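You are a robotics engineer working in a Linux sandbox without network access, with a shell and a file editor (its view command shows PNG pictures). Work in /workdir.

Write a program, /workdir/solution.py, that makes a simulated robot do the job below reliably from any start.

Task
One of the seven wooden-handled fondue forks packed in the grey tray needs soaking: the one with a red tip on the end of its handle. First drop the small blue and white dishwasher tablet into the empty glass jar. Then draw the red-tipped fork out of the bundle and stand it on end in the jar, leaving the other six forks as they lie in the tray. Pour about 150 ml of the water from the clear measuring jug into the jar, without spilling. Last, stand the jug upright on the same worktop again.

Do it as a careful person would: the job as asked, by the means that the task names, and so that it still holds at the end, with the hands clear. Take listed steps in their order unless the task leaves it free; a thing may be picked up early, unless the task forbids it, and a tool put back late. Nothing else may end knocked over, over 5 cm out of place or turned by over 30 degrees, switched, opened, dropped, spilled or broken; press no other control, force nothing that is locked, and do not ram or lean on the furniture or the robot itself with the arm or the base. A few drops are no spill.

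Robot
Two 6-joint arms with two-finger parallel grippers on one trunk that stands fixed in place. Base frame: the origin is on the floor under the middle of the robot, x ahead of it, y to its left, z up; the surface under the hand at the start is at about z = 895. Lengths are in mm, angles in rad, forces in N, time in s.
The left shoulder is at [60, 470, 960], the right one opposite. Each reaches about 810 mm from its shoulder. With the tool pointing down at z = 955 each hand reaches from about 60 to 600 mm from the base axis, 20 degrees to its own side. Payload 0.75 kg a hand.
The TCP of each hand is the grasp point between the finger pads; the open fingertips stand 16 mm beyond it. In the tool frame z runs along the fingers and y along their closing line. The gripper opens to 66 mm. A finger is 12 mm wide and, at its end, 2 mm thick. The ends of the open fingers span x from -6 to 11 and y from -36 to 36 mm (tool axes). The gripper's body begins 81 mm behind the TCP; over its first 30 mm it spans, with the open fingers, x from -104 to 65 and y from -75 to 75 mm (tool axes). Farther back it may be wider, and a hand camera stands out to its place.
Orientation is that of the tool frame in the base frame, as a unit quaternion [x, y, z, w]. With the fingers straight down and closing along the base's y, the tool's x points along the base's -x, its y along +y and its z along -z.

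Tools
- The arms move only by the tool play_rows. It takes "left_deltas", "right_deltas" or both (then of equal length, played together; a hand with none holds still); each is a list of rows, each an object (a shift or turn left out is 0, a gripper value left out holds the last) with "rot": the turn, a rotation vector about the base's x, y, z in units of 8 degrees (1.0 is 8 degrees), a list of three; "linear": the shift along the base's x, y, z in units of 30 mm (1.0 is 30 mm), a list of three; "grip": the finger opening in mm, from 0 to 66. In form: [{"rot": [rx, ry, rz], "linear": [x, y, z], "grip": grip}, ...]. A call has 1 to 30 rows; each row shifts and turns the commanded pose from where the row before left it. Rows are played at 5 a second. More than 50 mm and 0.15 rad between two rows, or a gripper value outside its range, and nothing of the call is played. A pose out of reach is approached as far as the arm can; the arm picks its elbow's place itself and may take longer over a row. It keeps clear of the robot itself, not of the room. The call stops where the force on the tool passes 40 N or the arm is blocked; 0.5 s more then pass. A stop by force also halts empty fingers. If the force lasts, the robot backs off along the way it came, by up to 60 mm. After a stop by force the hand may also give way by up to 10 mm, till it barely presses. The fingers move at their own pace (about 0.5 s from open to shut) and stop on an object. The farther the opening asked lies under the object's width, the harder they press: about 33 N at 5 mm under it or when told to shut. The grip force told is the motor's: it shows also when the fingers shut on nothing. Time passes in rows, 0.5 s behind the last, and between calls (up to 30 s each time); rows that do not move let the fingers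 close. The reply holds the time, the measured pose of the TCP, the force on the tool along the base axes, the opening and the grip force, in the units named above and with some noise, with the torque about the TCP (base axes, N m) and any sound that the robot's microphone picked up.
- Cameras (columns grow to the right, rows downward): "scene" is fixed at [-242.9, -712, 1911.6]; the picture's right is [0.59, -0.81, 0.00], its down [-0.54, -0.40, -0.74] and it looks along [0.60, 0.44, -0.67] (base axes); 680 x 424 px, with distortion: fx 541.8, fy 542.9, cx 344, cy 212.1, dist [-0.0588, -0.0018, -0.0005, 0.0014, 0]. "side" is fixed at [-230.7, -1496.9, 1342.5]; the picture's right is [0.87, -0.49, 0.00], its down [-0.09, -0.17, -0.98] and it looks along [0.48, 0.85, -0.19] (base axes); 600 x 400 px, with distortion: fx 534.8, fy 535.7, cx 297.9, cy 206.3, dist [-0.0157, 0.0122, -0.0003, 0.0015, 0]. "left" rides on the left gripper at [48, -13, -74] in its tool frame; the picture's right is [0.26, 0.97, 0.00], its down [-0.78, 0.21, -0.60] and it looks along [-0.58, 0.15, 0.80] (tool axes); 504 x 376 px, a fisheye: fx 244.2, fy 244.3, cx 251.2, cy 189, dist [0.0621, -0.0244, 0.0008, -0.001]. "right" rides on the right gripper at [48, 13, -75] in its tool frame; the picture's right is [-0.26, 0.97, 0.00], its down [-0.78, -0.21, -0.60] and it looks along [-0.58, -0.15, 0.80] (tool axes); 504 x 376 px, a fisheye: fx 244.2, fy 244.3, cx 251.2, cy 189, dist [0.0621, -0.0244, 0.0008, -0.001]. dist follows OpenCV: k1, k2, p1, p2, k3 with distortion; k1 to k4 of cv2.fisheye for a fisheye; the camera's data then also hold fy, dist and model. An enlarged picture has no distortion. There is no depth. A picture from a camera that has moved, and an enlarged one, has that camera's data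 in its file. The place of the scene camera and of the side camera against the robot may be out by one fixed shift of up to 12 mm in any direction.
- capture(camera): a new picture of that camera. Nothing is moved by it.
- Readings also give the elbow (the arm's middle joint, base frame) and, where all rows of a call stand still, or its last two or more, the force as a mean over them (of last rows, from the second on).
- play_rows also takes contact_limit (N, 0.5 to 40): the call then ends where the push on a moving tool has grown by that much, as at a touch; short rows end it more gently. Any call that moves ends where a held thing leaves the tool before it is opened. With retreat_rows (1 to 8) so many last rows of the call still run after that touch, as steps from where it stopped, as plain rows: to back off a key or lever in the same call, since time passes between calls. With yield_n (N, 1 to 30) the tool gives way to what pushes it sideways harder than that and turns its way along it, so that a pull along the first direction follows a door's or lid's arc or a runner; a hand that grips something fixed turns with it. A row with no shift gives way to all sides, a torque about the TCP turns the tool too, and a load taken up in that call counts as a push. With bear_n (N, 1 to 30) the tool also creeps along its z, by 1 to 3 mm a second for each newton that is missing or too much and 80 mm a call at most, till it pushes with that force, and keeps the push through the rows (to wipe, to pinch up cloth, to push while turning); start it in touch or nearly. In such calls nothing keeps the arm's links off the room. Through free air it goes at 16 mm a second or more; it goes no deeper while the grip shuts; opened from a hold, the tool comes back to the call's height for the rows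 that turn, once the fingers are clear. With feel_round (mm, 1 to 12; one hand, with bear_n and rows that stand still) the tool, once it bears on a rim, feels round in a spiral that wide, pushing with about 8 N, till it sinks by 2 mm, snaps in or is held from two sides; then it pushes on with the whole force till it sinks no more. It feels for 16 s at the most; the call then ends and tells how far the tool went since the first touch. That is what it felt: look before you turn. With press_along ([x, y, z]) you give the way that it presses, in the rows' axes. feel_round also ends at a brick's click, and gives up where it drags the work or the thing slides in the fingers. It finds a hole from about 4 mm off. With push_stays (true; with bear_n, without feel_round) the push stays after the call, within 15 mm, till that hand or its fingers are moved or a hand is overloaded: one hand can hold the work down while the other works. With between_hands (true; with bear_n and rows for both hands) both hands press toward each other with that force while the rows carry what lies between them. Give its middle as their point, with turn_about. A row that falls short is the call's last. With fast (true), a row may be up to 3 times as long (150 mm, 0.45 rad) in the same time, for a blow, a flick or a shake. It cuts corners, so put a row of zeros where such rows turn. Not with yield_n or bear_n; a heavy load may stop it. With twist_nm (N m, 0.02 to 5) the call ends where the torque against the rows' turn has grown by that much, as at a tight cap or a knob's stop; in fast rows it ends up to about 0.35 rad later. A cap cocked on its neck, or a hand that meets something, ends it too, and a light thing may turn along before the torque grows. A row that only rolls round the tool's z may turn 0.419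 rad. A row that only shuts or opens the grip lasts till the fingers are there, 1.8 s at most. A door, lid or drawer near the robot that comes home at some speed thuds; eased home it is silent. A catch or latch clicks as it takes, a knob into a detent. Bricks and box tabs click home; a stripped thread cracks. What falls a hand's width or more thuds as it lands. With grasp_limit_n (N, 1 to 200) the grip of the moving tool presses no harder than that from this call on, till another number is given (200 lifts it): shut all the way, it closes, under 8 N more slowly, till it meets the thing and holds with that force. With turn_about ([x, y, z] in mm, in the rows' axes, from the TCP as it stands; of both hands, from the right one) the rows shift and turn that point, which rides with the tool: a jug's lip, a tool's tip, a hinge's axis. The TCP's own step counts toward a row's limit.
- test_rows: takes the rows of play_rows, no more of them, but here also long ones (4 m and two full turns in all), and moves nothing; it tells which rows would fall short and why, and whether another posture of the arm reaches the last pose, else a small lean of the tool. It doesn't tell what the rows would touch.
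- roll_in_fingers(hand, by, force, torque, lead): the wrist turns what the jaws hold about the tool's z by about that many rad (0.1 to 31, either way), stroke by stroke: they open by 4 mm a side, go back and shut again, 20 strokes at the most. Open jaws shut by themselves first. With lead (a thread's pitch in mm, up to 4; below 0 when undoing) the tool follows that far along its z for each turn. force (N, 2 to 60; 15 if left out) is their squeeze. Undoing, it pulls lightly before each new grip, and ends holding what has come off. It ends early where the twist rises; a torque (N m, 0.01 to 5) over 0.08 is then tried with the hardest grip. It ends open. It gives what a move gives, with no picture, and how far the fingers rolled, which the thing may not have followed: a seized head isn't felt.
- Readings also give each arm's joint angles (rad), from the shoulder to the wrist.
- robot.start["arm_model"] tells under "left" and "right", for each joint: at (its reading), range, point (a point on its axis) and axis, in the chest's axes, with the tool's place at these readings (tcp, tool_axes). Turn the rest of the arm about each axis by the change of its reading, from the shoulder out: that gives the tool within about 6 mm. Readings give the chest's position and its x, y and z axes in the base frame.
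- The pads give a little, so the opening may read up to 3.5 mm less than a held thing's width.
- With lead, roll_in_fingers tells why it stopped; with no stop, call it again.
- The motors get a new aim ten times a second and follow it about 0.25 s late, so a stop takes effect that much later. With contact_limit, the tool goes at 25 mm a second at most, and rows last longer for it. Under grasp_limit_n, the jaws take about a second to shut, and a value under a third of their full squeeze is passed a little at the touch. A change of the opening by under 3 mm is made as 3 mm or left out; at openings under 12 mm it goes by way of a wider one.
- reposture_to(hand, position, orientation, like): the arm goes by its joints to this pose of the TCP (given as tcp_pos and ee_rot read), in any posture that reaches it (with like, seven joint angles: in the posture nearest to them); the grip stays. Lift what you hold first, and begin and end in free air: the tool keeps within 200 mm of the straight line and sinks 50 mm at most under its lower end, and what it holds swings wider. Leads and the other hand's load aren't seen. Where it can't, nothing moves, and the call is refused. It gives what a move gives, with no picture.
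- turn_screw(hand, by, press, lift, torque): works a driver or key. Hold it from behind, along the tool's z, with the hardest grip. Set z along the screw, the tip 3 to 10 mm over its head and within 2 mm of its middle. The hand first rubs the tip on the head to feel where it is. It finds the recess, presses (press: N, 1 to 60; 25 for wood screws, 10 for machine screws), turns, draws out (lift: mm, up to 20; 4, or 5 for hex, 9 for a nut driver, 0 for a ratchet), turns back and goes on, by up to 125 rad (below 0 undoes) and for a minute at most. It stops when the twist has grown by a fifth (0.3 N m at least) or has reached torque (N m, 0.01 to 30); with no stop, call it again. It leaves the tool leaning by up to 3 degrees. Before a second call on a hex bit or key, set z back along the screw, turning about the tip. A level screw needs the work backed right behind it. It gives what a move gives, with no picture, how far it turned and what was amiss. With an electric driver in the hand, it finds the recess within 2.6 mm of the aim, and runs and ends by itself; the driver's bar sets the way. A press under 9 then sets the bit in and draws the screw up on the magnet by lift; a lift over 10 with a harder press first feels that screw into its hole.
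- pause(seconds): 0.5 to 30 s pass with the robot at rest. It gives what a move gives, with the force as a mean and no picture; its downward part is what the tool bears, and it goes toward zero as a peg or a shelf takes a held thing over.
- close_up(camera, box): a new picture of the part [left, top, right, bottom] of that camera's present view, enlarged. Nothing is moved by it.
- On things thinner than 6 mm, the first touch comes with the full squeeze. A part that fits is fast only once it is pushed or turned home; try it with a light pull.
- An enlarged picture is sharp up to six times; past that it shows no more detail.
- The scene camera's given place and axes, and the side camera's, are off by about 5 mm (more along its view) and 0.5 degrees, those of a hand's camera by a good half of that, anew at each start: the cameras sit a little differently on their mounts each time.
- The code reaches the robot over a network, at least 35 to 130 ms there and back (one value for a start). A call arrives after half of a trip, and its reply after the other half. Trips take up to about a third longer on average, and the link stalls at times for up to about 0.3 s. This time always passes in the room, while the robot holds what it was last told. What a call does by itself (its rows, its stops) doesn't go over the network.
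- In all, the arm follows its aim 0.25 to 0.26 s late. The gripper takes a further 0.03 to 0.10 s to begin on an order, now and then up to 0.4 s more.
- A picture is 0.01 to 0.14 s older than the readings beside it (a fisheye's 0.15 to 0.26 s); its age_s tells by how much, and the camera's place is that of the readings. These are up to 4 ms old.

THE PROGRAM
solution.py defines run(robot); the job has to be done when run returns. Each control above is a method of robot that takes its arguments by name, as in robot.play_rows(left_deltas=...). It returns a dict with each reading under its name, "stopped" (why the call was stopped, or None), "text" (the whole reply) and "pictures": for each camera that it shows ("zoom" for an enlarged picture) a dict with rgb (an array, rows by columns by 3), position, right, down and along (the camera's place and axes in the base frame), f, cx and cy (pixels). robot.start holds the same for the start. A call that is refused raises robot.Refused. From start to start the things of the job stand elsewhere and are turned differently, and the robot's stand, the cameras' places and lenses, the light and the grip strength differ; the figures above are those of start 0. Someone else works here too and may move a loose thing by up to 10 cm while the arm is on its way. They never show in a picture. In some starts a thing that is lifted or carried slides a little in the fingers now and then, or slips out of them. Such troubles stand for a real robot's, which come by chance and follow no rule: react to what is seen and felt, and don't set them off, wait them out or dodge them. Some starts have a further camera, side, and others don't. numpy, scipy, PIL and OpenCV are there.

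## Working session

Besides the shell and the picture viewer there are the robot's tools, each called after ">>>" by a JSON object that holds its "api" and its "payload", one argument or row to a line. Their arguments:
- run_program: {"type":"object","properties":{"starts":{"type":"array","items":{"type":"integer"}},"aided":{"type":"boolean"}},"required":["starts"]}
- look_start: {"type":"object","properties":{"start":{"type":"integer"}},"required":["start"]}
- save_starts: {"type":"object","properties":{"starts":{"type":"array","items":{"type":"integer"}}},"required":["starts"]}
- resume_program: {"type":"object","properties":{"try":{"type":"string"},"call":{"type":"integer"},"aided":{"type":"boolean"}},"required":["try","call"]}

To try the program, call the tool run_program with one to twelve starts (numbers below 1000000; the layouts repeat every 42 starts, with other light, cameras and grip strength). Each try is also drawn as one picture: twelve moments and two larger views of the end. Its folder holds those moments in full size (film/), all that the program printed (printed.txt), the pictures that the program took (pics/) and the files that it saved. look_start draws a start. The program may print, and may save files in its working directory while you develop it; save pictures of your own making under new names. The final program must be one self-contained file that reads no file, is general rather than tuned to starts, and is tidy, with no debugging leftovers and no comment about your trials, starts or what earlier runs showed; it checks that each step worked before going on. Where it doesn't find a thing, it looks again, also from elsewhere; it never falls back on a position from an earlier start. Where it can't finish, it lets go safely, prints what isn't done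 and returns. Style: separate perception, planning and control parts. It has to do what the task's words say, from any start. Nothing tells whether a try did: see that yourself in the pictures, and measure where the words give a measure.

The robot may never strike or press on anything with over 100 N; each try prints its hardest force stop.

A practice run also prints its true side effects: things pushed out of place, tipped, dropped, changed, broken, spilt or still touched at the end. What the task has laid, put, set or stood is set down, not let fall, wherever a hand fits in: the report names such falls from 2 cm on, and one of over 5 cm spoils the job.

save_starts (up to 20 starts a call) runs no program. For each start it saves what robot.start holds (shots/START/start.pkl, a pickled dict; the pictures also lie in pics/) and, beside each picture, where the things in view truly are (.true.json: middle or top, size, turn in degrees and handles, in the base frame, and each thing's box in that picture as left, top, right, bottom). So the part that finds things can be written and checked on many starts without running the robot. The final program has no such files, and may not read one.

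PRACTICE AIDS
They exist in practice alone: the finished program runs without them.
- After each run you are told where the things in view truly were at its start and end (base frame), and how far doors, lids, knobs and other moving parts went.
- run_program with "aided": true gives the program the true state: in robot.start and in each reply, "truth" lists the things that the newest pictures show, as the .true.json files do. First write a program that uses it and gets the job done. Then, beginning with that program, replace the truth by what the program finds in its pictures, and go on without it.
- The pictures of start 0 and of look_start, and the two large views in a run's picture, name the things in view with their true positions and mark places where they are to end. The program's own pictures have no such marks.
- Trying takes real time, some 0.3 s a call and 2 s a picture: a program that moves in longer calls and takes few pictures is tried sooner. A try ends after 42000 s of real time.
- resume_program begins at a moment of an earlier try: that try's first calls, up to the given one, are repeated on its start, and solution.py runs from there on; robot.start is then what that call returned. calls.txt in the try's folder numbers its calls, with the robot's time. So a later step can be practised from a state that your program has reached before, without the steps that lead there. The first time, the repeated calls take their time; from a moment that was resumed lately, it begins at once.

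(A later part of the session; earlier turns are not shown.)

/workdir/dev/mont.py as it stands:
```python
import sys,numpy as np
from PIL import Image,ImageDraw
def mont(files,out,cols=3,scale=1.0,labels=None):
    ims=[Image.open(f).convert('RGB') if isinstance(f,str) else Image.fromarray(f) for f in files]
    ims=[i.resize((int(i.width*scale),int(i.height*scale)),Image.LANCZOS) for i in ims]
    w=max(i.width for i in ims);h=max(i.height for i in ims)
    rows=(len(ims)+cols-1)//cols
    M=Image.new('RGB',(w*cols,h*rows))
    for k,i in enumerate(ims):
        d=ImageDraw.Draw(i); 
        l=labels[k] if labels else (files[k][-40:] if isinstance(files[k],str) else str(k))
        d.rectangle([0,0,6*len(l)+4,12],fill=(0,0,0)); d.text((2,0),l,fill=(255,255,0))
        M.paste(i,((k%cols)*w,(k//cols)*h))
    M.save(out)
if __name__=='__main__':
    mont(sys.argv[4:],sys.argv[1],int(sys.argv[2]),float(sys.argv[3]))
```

View /workdir/out/m.png

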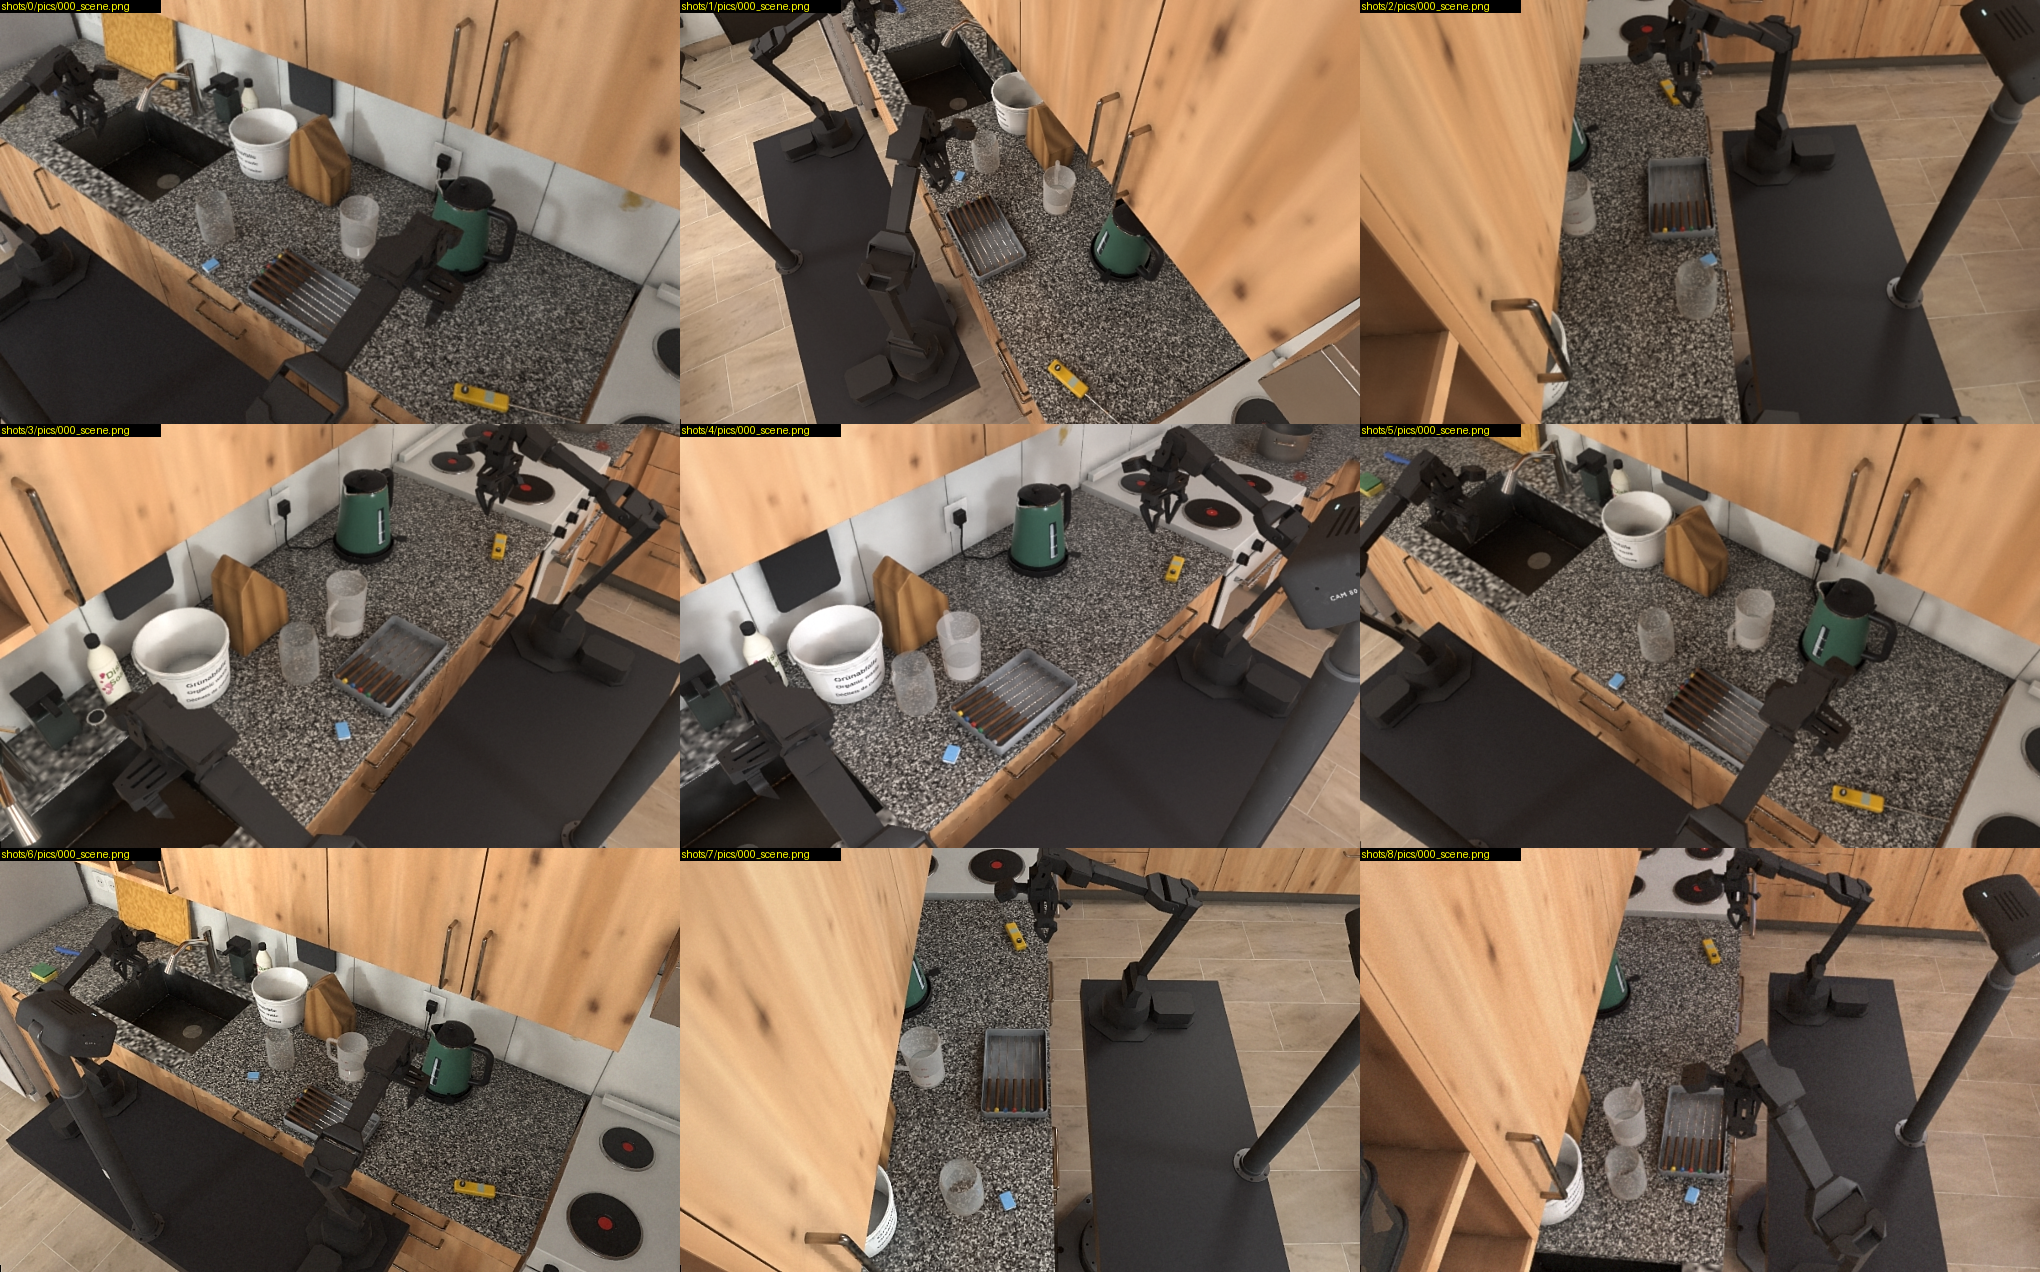

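```bash
cd /workdir; cat > solution.py <<'E'
import numpy as np, pickle
def run(robot):
    s=robot.start
    print(s.keys())
    print(s['truth'] if 'truth' in s else None)
    import json
    for cam in ['scene','side']:
        r=robot.capture(camera=cam)
        tr=r['truth']
        print(cam,type(tr))
        things=tr if isinstance(tr,list) else tr.get('things',tr)
        for t in things:
            if t['name'] in('empty jar','measuring jug','fork tray','dishwasher tablet') and 'box' in t:
                b=t['box']; 
                cx,cy=(b[0]+b[2])/2,(b[1]+b[3])/2
                w=max(b[2]-b[0],(b[3]-b[1])*1.5,100)*0.6
                z=robot.close_up(camera=cam,box=[int(cx-w),int(cy-w/1.5),int(cx+w),int(cy+w/1.5)])
                print(t['name'],{k:(v if k!='rgb' else v.shape) for k,v in z['pictures']['zoom'].items()}, z['time'])
    print(z['text'])
E
```

```text
(no output)
```

>>> {"api": "run_program", "payload": {
  "starts": [3],
  "aided": true
}}

```text
start 3: the program crashed; ended at 0 s after 2 calls; force stops 0; side effects: none; picture: runs/004_start3/film.png
truly, at the start (base frame, mm): dishwasher tablet middle [297.0, 117.0, 902.0], turned -129.0 degrees; empty jar middle [477.0, 44.0, 957.0], turned -172.0 degrees; fondue fork middle [320.0, -94.0, 916.0], turned -90.0 degrees; empty jar top [477.0, 44.0, 901.0], turned -172.0 degrees; measuring jug middle [481.0, -117.0, 965.0], turned -81.0 degrees; right worktop top [430.0, -300.0, 895.0], turned -90.0 degrees; fondue fork middle [299.0, -94.0, 916.0], turned -90.0 degrees; fondue fork middle [341.0, -94.0, 916.0], turned -90.0 degrees; thermometer button middle [316.0, -632.0, 917.0], slid to -0.0 (shut 0.0, open 5.0); probe thermometer middle [352.0, -731.0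, 904.0], turned -160.0 degrees; kettle switch middle [553.0, -488.0, 933.0], turned to 0.0 degrees (shut 0.0, open 14.0); kettle lid middle [651.0, -435.0, 1110.0], turned to -0.0 degrees (shut 0.0, open 82.0); tap spout middle [605.0, 640.0, 1033.0], turned to 0.0 degrees (shut -25.0, open 55.0); kettle middle [650.0, -463.0, 1009.0], turned -90.0 degrees; top utensil drawer middle [445.0, -555.0, 796.0], slid to 0.0 (shut 0.0, open 410.0); kettle base middle [650.0, -432.0, 906.0], turned -90.0 degrees
truly, at the end (base frame, mm): dishwasher tablet middle [297.0, 117.0, 902.0], turned -129.0 degrees; empty jar middle [477.0, 44.0, 957.0], turned -172.0 degrees; fondue fork middle [320.0, -94.0, 916.0], turned -90.0 degrees; empty jar top [477.0, 44.0, 901.0], turned -172.0 degrees; measuring jug middle [481.0, -117.0, 965.0], turned -81.0 degrees; right worktop top [430.0, -300.0, 895.0], turned -90.0 degrees; fondue fork middle [299.0, -94.0, 916.0], turned -90.0 degrees; fondue fork middle [341.0, -94.0, 916.0], turned -90.0 degrees; thermometer button middle [316.0, -632.0, 917.0], slid to -0.0 (shut 0.0, open 5.0); probe thermometer middle [352.0, -731.0, 904.0], turned -160.0 degrees; kettle switch middle [553.0, -488.0, 933.0], turned to 0.0 degrees (shut 0.0, open 14.0); kettle lid middle [651.0, -435.0, 1110.0], turned to -0.0 degrees (shut 0.0, open 82.0); tap spout middle [605.0, 640.0, 1033.0], turned to 0.0 degrees (shut -25.0, open 55.0); kettle middle [650.0, -463.0, 1009.0], turned -90.0 degrees; top utensil drawer middle [445.0, -555.0, 796.0], slid to 0.0 (shut 0.0, open 410.0); kettle base middle [650.0, -432.0, 906.0], turned -90.0 degrees
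truly, parts that move: thermometer button slides from 0 (shut) to 5 (open) mm: -0 at the start, -0 to -0 on the way, -0 at the end; kettle switch turns from 0 (shut) to 14 (open) degrees: 0 at the start, 0 to 0 on the way, 0 at the end; kettle lid turns from 0 (shut) to 82 (open) degrees: -0 at the start, -0 to -0 on the way, -0 at the end; tap spout turns from -25 (shut) to 55 (open) degrees: 0 at the start, 0 to 0 on the way, 0 at the end; top utensil drawer slides from 0 (shut) to 410 (open) mm: 0 at the start, 0 to 0 on the way, 0 at the end
me': 'measuring jug', 'centre': [481.0, -117.0, 965.0], 'size': [143.0, 96.0, 140.0], 'yaw': -81.0, 'tilt': 0, 'foot_top_z': [895.0, 1035.0], 'handles': [[472.0, -55.0, 973.0]]}, {'name': 'right worktop', 'top': [430.0, -300.0, 895.0], 'size': [1000.0, 360.0], 'yaw': -90.0}, {'name': 'fondue fork', 'centre': [299.0, -94.0, 916.0], 'size': [246.0, 10.0, 10.0], 'yaw': -90.0, 'tilt': 7, 'foot_top_z': [896.0, 935.0]}, {'name': 'fondue fork', 'centre': [341.0, -94.0, 916.0], 'size': [246.0, 10.0, 10.0], 'yaw': -90.0, 'tilt': 7, 'foot_top_z': [896.0, 935.0]}, {'name': 'thermometer button', 'centre': [316.0, -632.0, 917.0], 'handles': [[316.0, -632.0, 921.0]], 'moves': 'slides', 'axis': [0.0, 0.0, -1.0], 'now': -0.0, 'shut_open': [0.0, 5.0]}, {'name': 'probe thermometer', 'centre': [352.0, -731.0, 904.0], 'size': [34.0, 250.0, 18.0], 'yaw': -160.0, 'tilt': 0, 'foot_top_z': [895.0, 913.0]}, {'name': 'kettle switch', 'centre': [553.0, -488.0, 933.0], 'handles': [[549.0, -490.0, 937.0]], 'moves': 'turns', 'axis': [0.5, -0.87, 0.0], 'pivot': [587.0, -468.0, 933.0], 'now': 0.0, 'shut_open': [0.0, 14.0]}, {'name': 'kettle lid', 'centre': [651.0, -435.0, 1110.0], 'handles': [[650.0, -419.0, 1133.0]], 'moves': 'turns', 'axis': [1.0, 0.0, 0.0],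 'pivot': [650.0, -494.0, 1110.0], 'now': -0.0, 'shut_open': [0.0, 82.0]}, {'name': 'tap spout', 'centre': [605.0, 640.0, 1033.0], 'handles': [[635.0, 632.0, 1070.0]], 'moves': 'turns', 'axis': [0.0, 0.0, 1.0], 'pivot': [725.0, 607.0, 1035.0], 'now': 0.0, 'shut_open': [-25.0, 55.0]}, {'name': 'kettle', 'centre': [650.0, -463.0, 1009.0], 'size': [219.0, 156.0, 196.0], 'yaw': -90.0, 'tilt': 0, 'foot_top_z': [911.0, 1107.0], 'handles': [[650.0, -557.0, 1024.0]]}, {'name': 'top utensil drawer', 'centre': [445.0, -555.0, 796.0], 'handles': [[216.0, -555.0, 823.0]], 'moves': 'slides', 'axis': [-1.0, 0.0, 0.0], 'now': 0.0, 'shut_open': [0.0, 410.0]}, {'name': 'kettle base', 'centre': [650.0, -432.0, 906.0], 'size': [179.0, 179.0, 23.0], 'yaw': -90.0, 'tilt': 0, 'foot_top_z': [895.0, 918.0]}]
scene <class 'list'>
side <class 'list'>
Traceback (most recent call last):
  File "solution.py", line 19, in run
    print(z['text'])
          ^
UnboundLocalError: cannot access local variable 'z' where it is not associated with a value
```

```bash
cd /workdir; cat > solution.py <<'E'
import numpy as np, pickle
def proj(p,P):
    d=np.array(P,float)-p['position']
    return np.array([p['cx']+p['f']*(d@p['right'])/(d@p['along']),p['cy']+p['f']*(d@p['down'])/(d@p['along'])])
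def run(robot):
    s=robot.start
    T={}
    for t in s['truth']:
        if 'centre' in t: T.setdefault(t['name'],t)
    for cam in ['scene','side']:
        p=s['pictures'][cam]
        for n,w in (('empty jar',60),('measuring jug',70),('fondue fork',90),('dishwasher tablet',55)):
                cx,cy=proj(p,T[n]['centre'])
                z=robot.close_up(camera=cam,box=[int(cx-w),int(cy-w/1.5),int(cx+w),int(cy+w/1.5)])
                print(n,{k:(v if k!='rgb' else v.shape) for k,v in z['pictures']['zoom'].items()}, z['time'])
    print(z['text'])
    print(z.keys())
E
```

```text
(no output)
```

>>> {"api": "run_program", "payload": {
  "starts": [3],
  "aided": true
}}

```text
start 3: the program crashed; ended at 0 s after 1 calls; force stops 0; side effects: none; picture: runs/005_start3/film.png
truly, at the start (base frame, mm): dishwasher tablet middle [297.0, 117.0, 902.0], turned -129.0 degrees; empty jar middle [477.0, 44.0, 957.0], turned -172.0 degrees; fondue fork middle [320.0, -94.0, 916.0], turned -90.0 degrees; empty jar top [477.0, 44.0, 901.0], turned -172.0 degrees; measuring jug middle [481.0, -117.0, 965.0], turned -81.0 degrees; right worktop top [430.0, -300.0, 895.0], turned -90.0 degrees; fondue fork middle [299.0, -94.0, 916.0], turned -90.0 degrees; fondue fork middle [341.0, -94.0, 916.0], turned -90.0 degrees; thermometer button middle [316.0, -632.0, 917.0], slid to -0.0 (shut 0.0, open 5.0); probe thermometer middle [352.0, -731.0, 904.0], turned -160.0 degrees; kettle switch middle [553.0, -488.0, 933.0], turned to 0.0 degrees (shut 0.0, open 14.0); kettle lid middle [651.0, -435.0, 1110.0], turned to -0.0 degrees (shut 0.0, open 82.0); tap spout middle [605.0, 640.0, 1033.0], turned to 0.0 degrees (shut -25.0, open 55.0);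 kettle middle [650.0, -463.0, 1009.0], turned -90.0 degrees; top utensil drawer middle [445.0, -555.0, 796.0], slid to 0.0 (shut 0.0, open 410.0); kettle base middle [650.0, -432.0, 906.0], turned -90.0 degrees
truly, at the end (base frame, mm): dishwasher tablet middle [297.0, 117.0, 902.0], turned -129.0 degrees; empty jar middle [477.0, 44.0, 957.0], turned -172.0 degrees; fondue fork middle [320.0, -94.0, 916.0], turned -90.0 degrees; empty jar top [477.0, 44.0, 901.0], turned -172.0 degrees; measuring jug middle [481.0, -117.0, 965.0], turned -81.0 degrees; right worktop top [430.0, -300.0, 895.0], turned -90.0 degrees; fondue fork middle [299.0, -94.0, 916.0], turned -90.0 degrees; fondue fork middle [341.0, -94.0, 916.0], turned -90.0 degrees; thermometer button middle [316.0, -632.0, 917.0], slid to -0.0 (shut 0.0, open 5.0); probe thermometer middle [352.0, -731.0, 904.0], turned -160.0 degrees; kettle switch middle [553.0, -488.0, 933.0], turned to 0.0 degrees (shut 0.0, open 14.0); kettle lid middle [651.0, -435.0, 1110.0], turned to -0.0 degrees (shut 0.0, open 82.0); tap spout middle [605.0, 640.0, 1033.0], turned to 0.0 degrees (shut -25.0, open 55.0); kettle middle [650.0, -463.0, 1009.0], turned -90.0 degrees; top utensil drawer middle [445.0, -555.0, 796.0], slid to 0.0 (shut 0.0, open 410.0); kettle base middle [650.0, -432.0, 906.0], turned -90.0 degrees
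truly, parts that move: thermometer button slides from 0 (shut) to 5 (open) mm: -0 at the start, -0 to -0 on the way, -0 at the end; kettle switch turns from 0 (shut) to 14 (open) degrees: 0 at the start, 0 to 0 on the way, 0 at the end; kettle lid turns from 0 (shut) to 82 (open) degrees: -0 at the start, -0 to -0 on the way, -0 at the end; tap spout turns from -25 (shut) to 55 (open) degrees: 0 at the start, 0 to 0 on the way, 0 at the end; top utensil drawer slides from 0 (shut) to 410 (open) mm: 0 at the start, 0 to 0 on the way, 0 at the end
Traceback (most recent call last):
  File "solution.py", line 15, in run
    print(n,{k:(v if k!='rgb' else v.shape) for k,v in z['pictures']['zoom'].items()}, z['time'])
                                                                                       ~^^^^^^^^
KeyError: 'time'
```

```bash
cd /workdir; sed -i "s/, z\['time'\])/)/" solution.py; ls runs/005_start3
```

```text
calls.txt
film
film.png
pics
printed.txt
solution.py
```

>>> {"api": "run_program", "payload": {
  "starts": [3],
  "aided": true
}}

```text
start 3: the program ran to its end; ended at 1 s after 8 calls; force stops 0; side effects: none; picture: runs/006_start3/film.png
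truly, at the start (base frame, mm): dishwasher tablet middle [297.0, 117.0, 902.0], turned -129.0 degrees; empty jar middle [477.0, 44.0, 957.0], turned -172.0 degrees; fondue fork middle [320.0, -94.0, 916.0], turned -90.0 degrees; empty jar top [477.0, 44.0, 901.0], turned -172.0 degrees; measuring jug middle [481.0, -117.0, 965.0], turned -81.0 degrees; right worktop top [430.0, -300.0, 895.0], turned -90.0 degrees; fondue fork middle [299.0, -94.0, 916.0], turned -90.0 degrees; fondue fork middle [341.0, -94.0, 916.0], turned -90.0 degrees; thermometer button middle [316.0, -632.0, 917.0], slid to -0.0 (shut 0.0, open 5.0); probe thermometer middle [352.0, -731.0, 904.0], turned -160.0 degrees; kettle switch middle [553.0, -488.0, 933.0], turned to 0.0 degrees (shut 0.0, open 14.0); kettle lid middle [651.0, -435.0, 1110.0], turned to -0.0 degrees (shut 0.0, open 82.0); tap spout middle [605.0, 640.0, 1033.0], turned to 0.0 degrees (shut -25.0, open 55.0); kettle middle [650.0, -463.0, 1009.0], turned -90.0 degrees; top utensil drawer middle [445.0, -555.0, 796.0], slid to 0.0 (shut 0.0, open 410.0); kettle base middle [650.0, -432.0, 906.0], turned -90.0 degrees
truly, at the end (base frame, mm): dishwasher tablet middle [297.0, 117.0, 902.0], turned -129.0 degrees; empty jar middle [477.0, 44.0, 957.0], turned -172.0 degrees; fondue fork middle [320.0, -94.0, 916.0], turned -90.0 degrees; empty jar top [477.0, 44.0, 901.0], turned -172.0 degrees; measuring jug middle [481.0, -117.0, 965.0], turned -81.0 degrees; right worktop top [430.0, -300.0, 895.0], turned -90.0 degrees; fondue fork middle [299.0, -94.0, 916.0], turned -90.0 degrees; fondue fork middle [341.0, -94.0, 916.0], turned -90.0 degrees; thermometer button middle [316.0, -632.0, 917.0], slid to -0.0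 (shut 0.0, open 5.0); probe thermometer middle [352.0, -731.0, 904.0], turned -160.0 degrees; kettle switch middle [553.0, -488.0, 933.0], turned to 0.0 degrees (shut 0.0, open 14.0); kettle lid middle [651.0, -435.0, 1110.0], turned to -0.0 degrees (shut 0.0, open 82.0); tap spout middle [605.0, 640.0, 1033.0], turned to 0.0 degrees (shut -25.0, open 55.0); kettle middle [650.0, -463.0, 1009.0], turned -90.0 degrees; top utensil drawer middle [445.0, -555.0, 796.0], slid to 0.0 (shut 0.0, open 410.0); kettle base middle [650.0, -432.0, 906.0], turned -90.0 degrees
truly, parts that move: thermometer button slides from 0 (shut) to 5 (open) mm: -0 at the start, -0 to -0 on the way, -0 at the end; kettle switch turns from 0 (shut) to 14 (open) degrees: 0 at the start, 0 to 0 on the way, 0 at the end; kettle lid turns from 0 (shut) to 82 (open) degrees: -0 at the start, -0 to -0 on the way, -0 at the end; tap spout turns from -25 (shut) to 55 (open) degrees: 0 at the start, 0 to 0 on the way, 0 at the end; top utensil drawer slides from 0 (shut) to 410 (open) mm: 0 at the start, 0 to 0 on the way, 0 at the end
empty jar {'position': array([-108.5,  618.7, 1867.4]), 'right': array([-0.7837, -0.6211,  0.    ]), 'down': array([-0.452 ,  0.5704, -0.6858]), 'along': array([ 0.4259, -0.5375, -0.7278]), 'f': 2863.8, 'cx': 584.2, 'cy': 137.7, 'age_s': 0.043, 'rgb': (423, 680, 3)}
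measuring jug {'position': array([-108.5,  618.7, 1867.4]), 'right': array([-0.7837, -0.6211,  0.    ]), 'down': array([-0.452 ,  0.5704, -0.6858]), 'along': array([ 0.4259, -0.5375, -0.7278]), 'f': 2466.2, 'cx': 353.7, 'cy': 341.8, 'age_s': 0.043, 'rgb': (423, 680, 3)}
fondue fork {'position': array([-108.5,  618.7, 1867.4]), 'right': array([-0.7837, -0.6211,  0.    ]), 'down': array([-0.452 ,  0.5704, -0.6858]), 'along': array([ 0.4259, -0.5375, -0.7278]), 'f': 1907.2, 'cx': 177.2, 'cy': 134.2, 'age_s': 0.033, 'rgb': (423, 680, 3)}
dishwasher tablet {'position': array([-108.5,  618.7, 1867.4]), 'right': array([-0.7837, -0.6211,  0.    ]), 'down': array([-0.452 ,  0.5704, -0.6858]), 'along': array([ 0.4259, -0.5375, -0.7278]), 'f': 3127.4, 'cx': 357.7, 'cy': -310.9, 'age_s': 0.02, 'rgb': (423, 680, 3)}
empty jar {'position': array([  102.1, -1602.3,  1545.7]), 'right': array([ 0.9568, -0.2906,  0.    ]), 'down': array([-0.104 , -0.3425, -0.9337]), 'along': array([ 0.2714,  0.8934, -0.358 ]), 'f': 2647.2, 'cx': 483.0, 'cy': 278.4, 'age_s': 0.043, 'rgb': (396, 600, 3)}
measuring jug {'position': array([  102.1, -1602.3,  1545.7]), 'right': array([ 0.9568, -0.2906,  0.    ]), 'down': array([-0.104 , -0.3425, -0.9337]), 'along': array([ 0.2714,  0.8934, -0.358 ]), 'f': 2252.1, 'cx': 396.6, 'cy': 207.5, 'age_s': 0.02, 'rgb': (396, 600, 3)}
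fondue fork {'position': array([  102.1, -1602.3,  1545.7]), 'right': array([ 0.9568, -0.2906,  0.    ]), 'down': array([-0.104 , -0.3425, -0.9337]), 'along': array([ 0.2714,  0.8934, -0.358 ]), 'f': 1761.1, 'cx': 550.8, 'cy': 145.9, 'age_s': 0.02, 'rgb': (396, 600, 3)}
dishwasher tablet {'position': array([  102.1, -1602.3,  1545.7]), 'right': array([ 0.9568, -0.2906,  0.    ]), 'down': array([-0.104 , -0.3425, -0.9337]), 'along': array([ 0.2714,  0.8934, -0.358 ]), 'f': 2896.7, 'cx': 803.9, 'cy': 212.8, 'age_s': 0.043, 'rgb': (396, 600, 3)}
5.42 times; it has an f, cx and cy of its own
dict_keys(['stopped', 'text', '5.42 times; it has an f, cx and cy of its own', 'truth', 'pictures'])
```

```bash
cd /workdir; ls runs/006_start3/pics; cat runs/006_start3/calls.txt; python3 dev/mont.py out/m.png 3 1 runs/006_start3/pics/*zoom*.png
```

```text
000_left.json
000_left.png
000_right.json
000_right.png
000_scene.json
000_scene.png
000_side.json
000_side.png
001_zoom.json
001_zoom.png
002_zoom.json
002_zoom.png
003_zoom.json
003_zoom.png
004_zoom.json
004_zoom.png
005_zoom.json
005_zoom.png
006_zoom.json
006_zoom.png
007_zoom.json
007_zoom.png
008_zoom.json
008_zoom.png
1 0.1 s close_up
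2 0.2 s close_up
3 0.3 s close_up
4 0.5 s close_up
5 0.6 s close_up
6 0.7 s close_up
7 0.8 s close_up
8 0.9 s close_up
```

View /workdir/out/m.png

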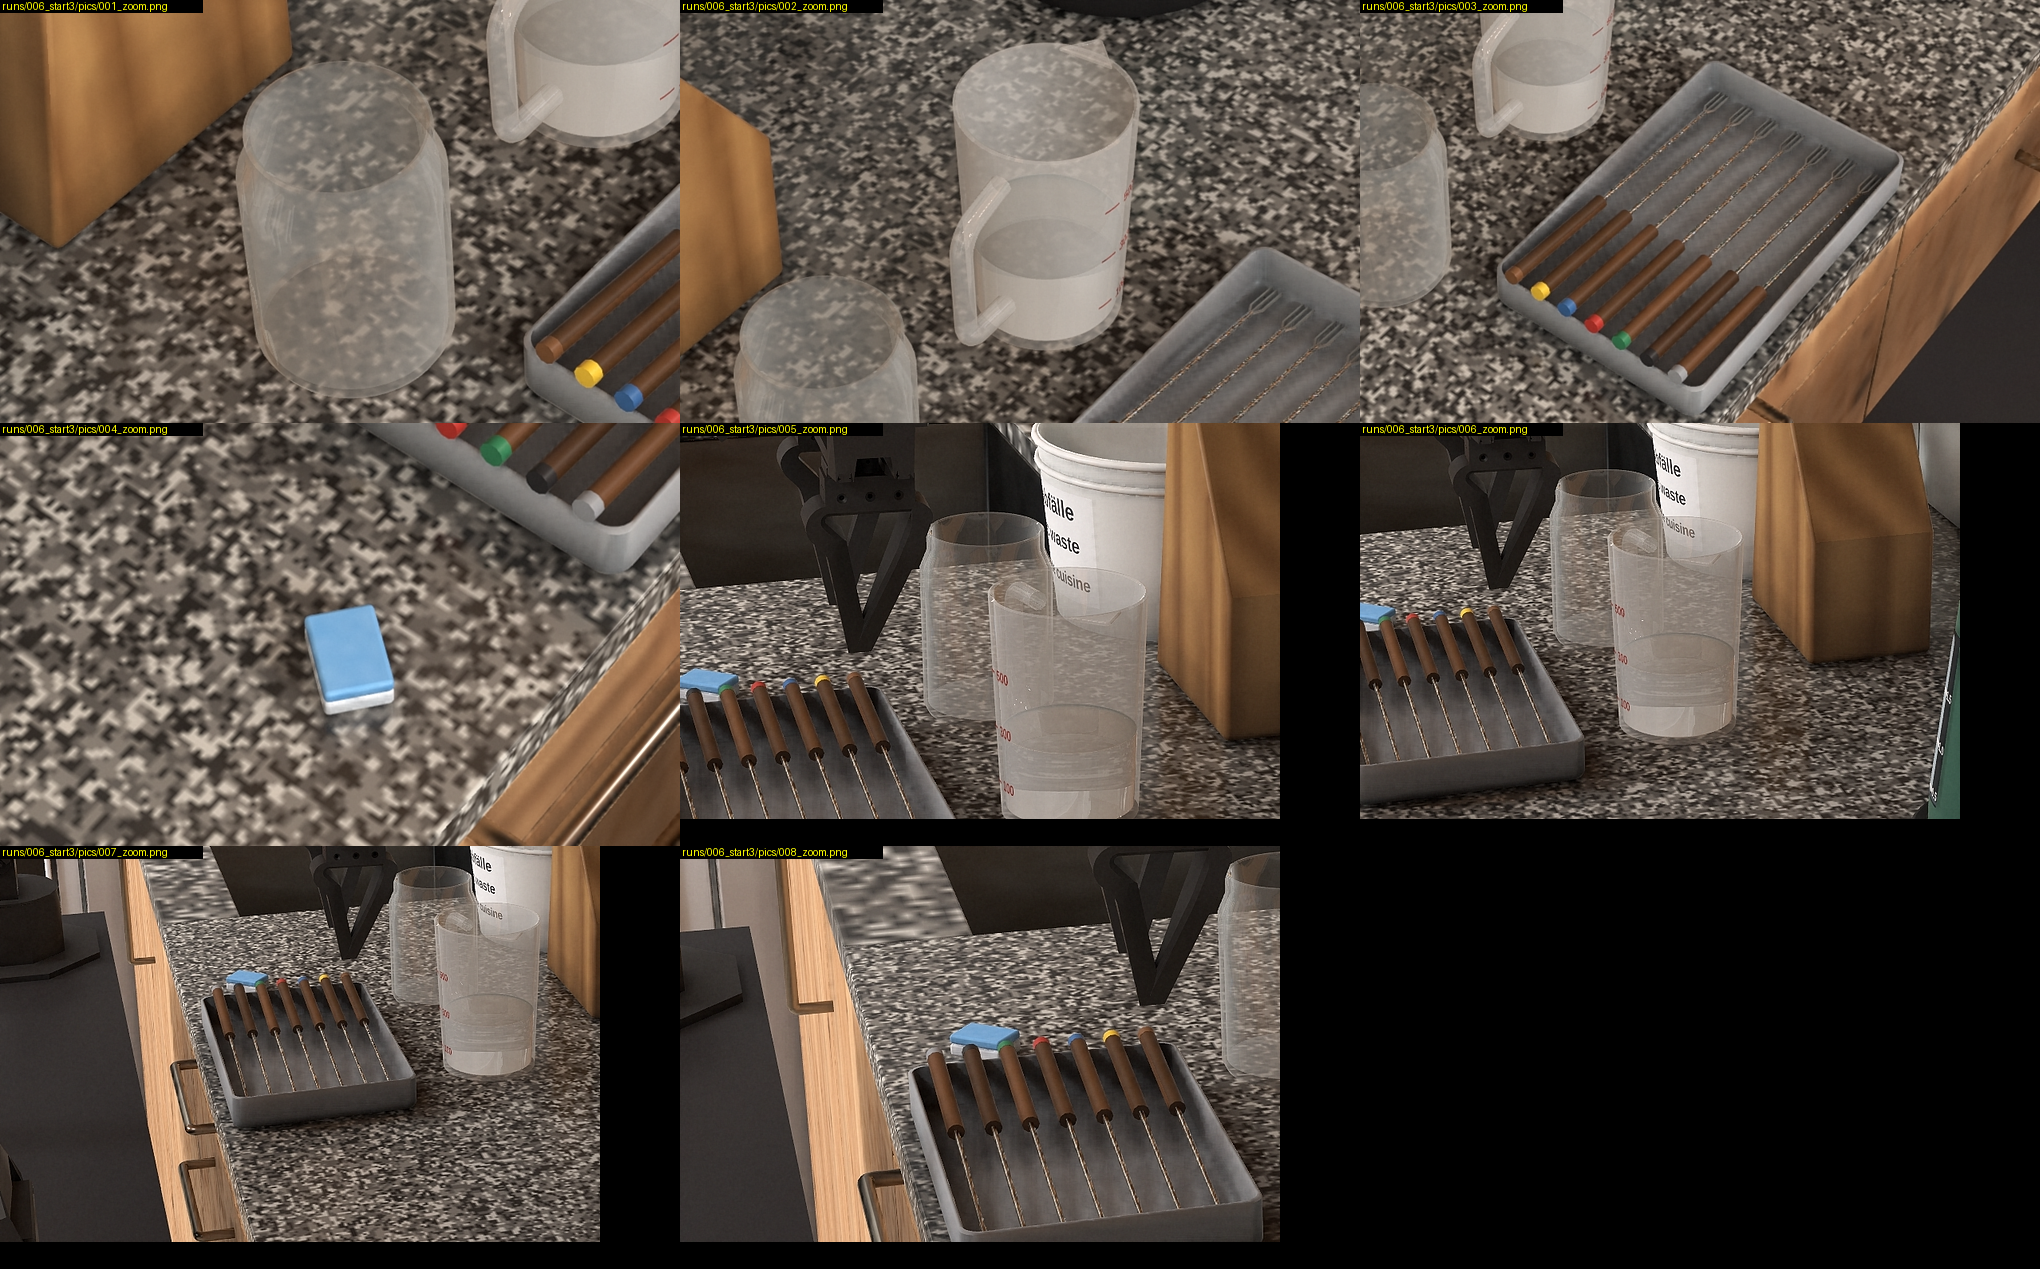

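```bash
cd /workdir; cat > solution.py <<'E'
import numpy as np, pickle
def proj(p,P):
    d=np.array(P,float)-p['position']
    return np.array([p['cx']+p['f']*(d@p['right'])/(d@p['along']),p['cy']+p['f']*(d@p['down'])/(d@p['along'])])
def run(robot):
    s=robot.start
    T={}
    for t in s['truth']:
        if 'centre' in t: T.setdefault(t['name'],t)
    for cam in ['side','scene']:
        p=s['pictures'][cam]
        for n,w in (('empty jar',50),('measuring jug',55)):
                cx,cy=proj(p,T[n]['centre'])
                z=robot.close_up(camera=cam,box=[int(cx-w),int(cy-w/1.5),int(cx+w),int(cy+w/1.5)])
    p=s['pictures']['side']
    for h in('left','right'):
        cx,cy=proj(p,np.array(s[h+'_tcp_pos'])+[0,0,100]); w=140
        z=robot.close_up(camera='side',box=[int(max(0,cx-w)),int(max(0,cy-w/1.5)),int(cx+w),int(cy+w/1.5)])
    z=robot.close_up(camera='right',box=[100,60,400,290])
    print({k:(v if k!='rgb' else v.shape) for k,v in z['pictures']['zoom'].items()})
    r=robot.play_rows(right_deltas=[{'grip':30}]*4)
    print(r['text'],list(r.get('pictures',{})))
    r=robot.capture(camera='right')
    print(r['text'])
    r=robot.play_rows(right_deltas=[{'grip':0}]*4)
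    r=robot.capture(camera='right')
    print(robot.test_rows(right_deltas=[{'linear':[10,0,0]}]*3)['text'])
    print(robot.pause(seconds=1)['text'])
E
```

```text
(no output)
```

>>> {"api": "run_program", "payload": {
  "starts": [5],
  "aided": true
}}

```text
start 5: the program ran to its end; ended at 7 s after 13 calls; force stops 0; side effects: none; picture: runs/007_start5/film.png
truly, at the start (base frame, mm): dishwasher tablet middle [302.0, 8.0, 902.0], turned -87.0 degrees; empty jar middle [440.0, -12.0, 957.0], turned -103.0 degrees; fondue fork middle [370.0, -265.0, 916.0], turned -90.0 degrees; empty jar top [440.0, -12.0, 901.0], turned -103.0 degrees; measuring jug middle [593.0, -184.0, 965.0], turned -9.0 degrees; right worktop top [480.0, -250.0, 895.0], turned -90.0 degrees; fondue fork middle [349.0, -265.0, 916.0], turned -90.0 degrees; fondue fork middle [391.0, -265.0, 916.0], turned -90.0 degrees; thermometer button middle [366.0, -582.0, 917.0], slid to -0.0 (shut 0.0, open 5.0); probe thermometer middle [402.0, -681.0, 904.0], turned -160.0 degrees; fork tray middle [370.0, -268.0, 910.0], turned 0.0 degrees; fondue fork middle [307.0, -265.0, 916.0], turned -90.0 degrees; fondue fork middle [328.0, -265.0, 916.0], turned -90.0 degrees; fondue fork middle [412.0, -265.0, 916.0], turned -90.0 degrees; fondue fork middle [433.0, -265.0, 916.0], turned -90.0 degrees; kettle switch middle [603.0, -438.0, 933.0], turned to 0.0 degrees (shut 0.0, open 14.0)
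truly, at the end (base frame, mm): dishwasher tablet middle [302.0, 8.0, 902.0], turned -87.0 degrees; empty jar middle [440.0, -12.0, 957.0], turned -103.0 degrees; fondue fork middle [370.0, -265.0, 916.0], turned -90.0 degrees; empty jar top [440.0, -12.0, 901.0], turned -103.0 degrees; measuring jug middle [593.0, -184.0, 965.0], turned -9.0 degrees; right worktop top [480.0, -250.0, 895.0], turned -90.0 degrees; fondue fork middle [349.0, -265.0, 916.0], turned -90.0 degrees; fondue fork middle [391.0, -265.0, 916.0], turned -90.0 degrees; thermometer button middle [366.0, -582.0, 917.0], slid to -0.0 (shut 0.0, open 5.0); probe thermometer middle [402.0, -681.0, 904.0], turned -160.0 degrees; fork tray middle [370.0, -268.0, 910.0], turned 0.0 degrees; fondue fork middle [307.0, -265.0, 916.0], turned -90.0 degrees; fondue fork middle [328.0, -265.0, 916.0], turned -90.0 degrees; fondue fork middle [412.0, -265.0, 916.0], turned -90.0 degrees; fondue fork middle [433.0, -265.0, 916.0], turned -90.0 degrees; kettle switch middle [603.0, -438.0, 933.0], turned to 0.0 degrees (shut 0.0, open 14.0)
truly, parts that move: thermometer button slides from 0 (shut) to 5 (open) mm: -0 at the start, -0 to -0 on the way, -0 at the end; kettle switch turns from 0 (shut) to 14 (open) degrees: 0 at the start, 0 to 0 on the way, 0 at the end
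{'position': array([ 252.9, -458.3, 1232.8]), 'right': array([ 0.252 ,  0.9678, -0.0035]), 'down': array([ 0.7808, -0.2012,  0.5916]), 'along': array([ 0.5718, -0.1518, -0.8063]), 'f': 331.2, 'cx': 254.3, 'cy': 278.8, 'age_s': 0.177, 'rgb': (504, 504, 3)}
time: 2.7
left_tcp_pos: [300.3, 470.3, 1158.1]
left_ee_rot: [0.001, 1.0, 0.0, -0.003]
left_force: [1.1, 0.7, 0.9]
left_mean force: [0.6, 0.27, 0.97]
left_moment: [0.11, 0.03, -0.02]
left_grip_width: 66.1
left_grip_force: 0.1
left_joint angles: [-0.002, -0.337, 0.0, 1.585, 0.0, 1.901, -0.003]
left_elbow: [17.0, 470.0, 1263.0]
right_tcp_pos: [300.7, -470.6, 1158.2]
right_ee_rot: [-0.001, 1.0, -0.001, -0.003]
right_force: [-1.1, -1.1, -1.7]
right_mean force: [-1.32, -0.57, -1.05]
right_moment: [0.06, 0.1, 0.04]
right_grip_width: 30.1
right_grip_force: 0.0
right_joint angles: [-0.002, -0.335, 0.0, 1.585, -0.002, 1.899, -0.003]
right_elbow: [17.0, -470.1, 1263.1]
right joints allow a turn about the tool's z of: [2.967, -2.967]
chest position: [-0.1, 0.1, 960.1]
chest axes: [[1.0, 0.0, 0.0], [0.0, 1.0, 0.0], [0.0, 0.0, 1.0]] []
taken
right hand would fall short: row 1, 2, 3 (row 1: joint 5 at its end (1 is at the shoulder); short by 86.0 mm and 0.0 rad; no clear posture reaches the last pose from here)
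time: 6.5
left_tcp_pos: [300.3, 470.3, 1158.0]
left_ee_rot: [0.001, 1.0, 0.0, -0.003]
left_force: [1.0, -0.3, 0.6]
left_mean force: [0.46, 0.14, 0.68]
left_moment: [0.11, 0.06, -0.01]
left_grip_width: 66.1
left_grip_force: 0.0
left_joint angles: [-0.002, -0.337, 0.0, 1.585, 0.0, 1.901, -0.003]
left_elbow: [17.0, 470.0, 1263.0]
right_tcp_pos: [300.6, -470.5, 1158.1]
right_ee_rot: [-0.001, 1.0, -0.001, -0.003]
right_force: [2.9, -0.3, 2.8]
right_mean force: [2.27, -1.19, 2.69]
right_moment: [0.07, 0.03, 0.05]
right_grip_width: 0.0
right_grip_force: 19.6
right_joint angles: [0.0, -0.337, 0.0, 1.585, -0.002, 1.899, -0.003]
right_elbow: [17.0, -470.1, 1263.1]
chest position: [-0.1, 0.1, 960.1]
chest axes: [[1.0, 0.0, 0.0], [0.0, 1.0, 0.0], [0.0, 0.0, 1.0]]
```

```bash
cd /workdir; ls runs/007_start5/pics | tr '\n' ' '; python3 dev/mont.py out/m.png 3 1.1 $(ls runs/007_start5/pics/*.png | grep -v 000_)
```

```text
000_left.json 000_left.png 000_right.json 000_right.png 000_scene.json 000_scene.png 000_side.json 000_side.png 001_zoom.json 001_zoom.png 002_zoom.json 002_zoom.png 003_zoom.json 003_zoom.png 004_zoom.json 004_zoom.png 005_zoom.json 005_zoom.png 006_zoom.json 006_zoom.png 007_zoom.json 007_zoom.png 009_right.json 009_right.png 011_right.json 011_right.png 
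```

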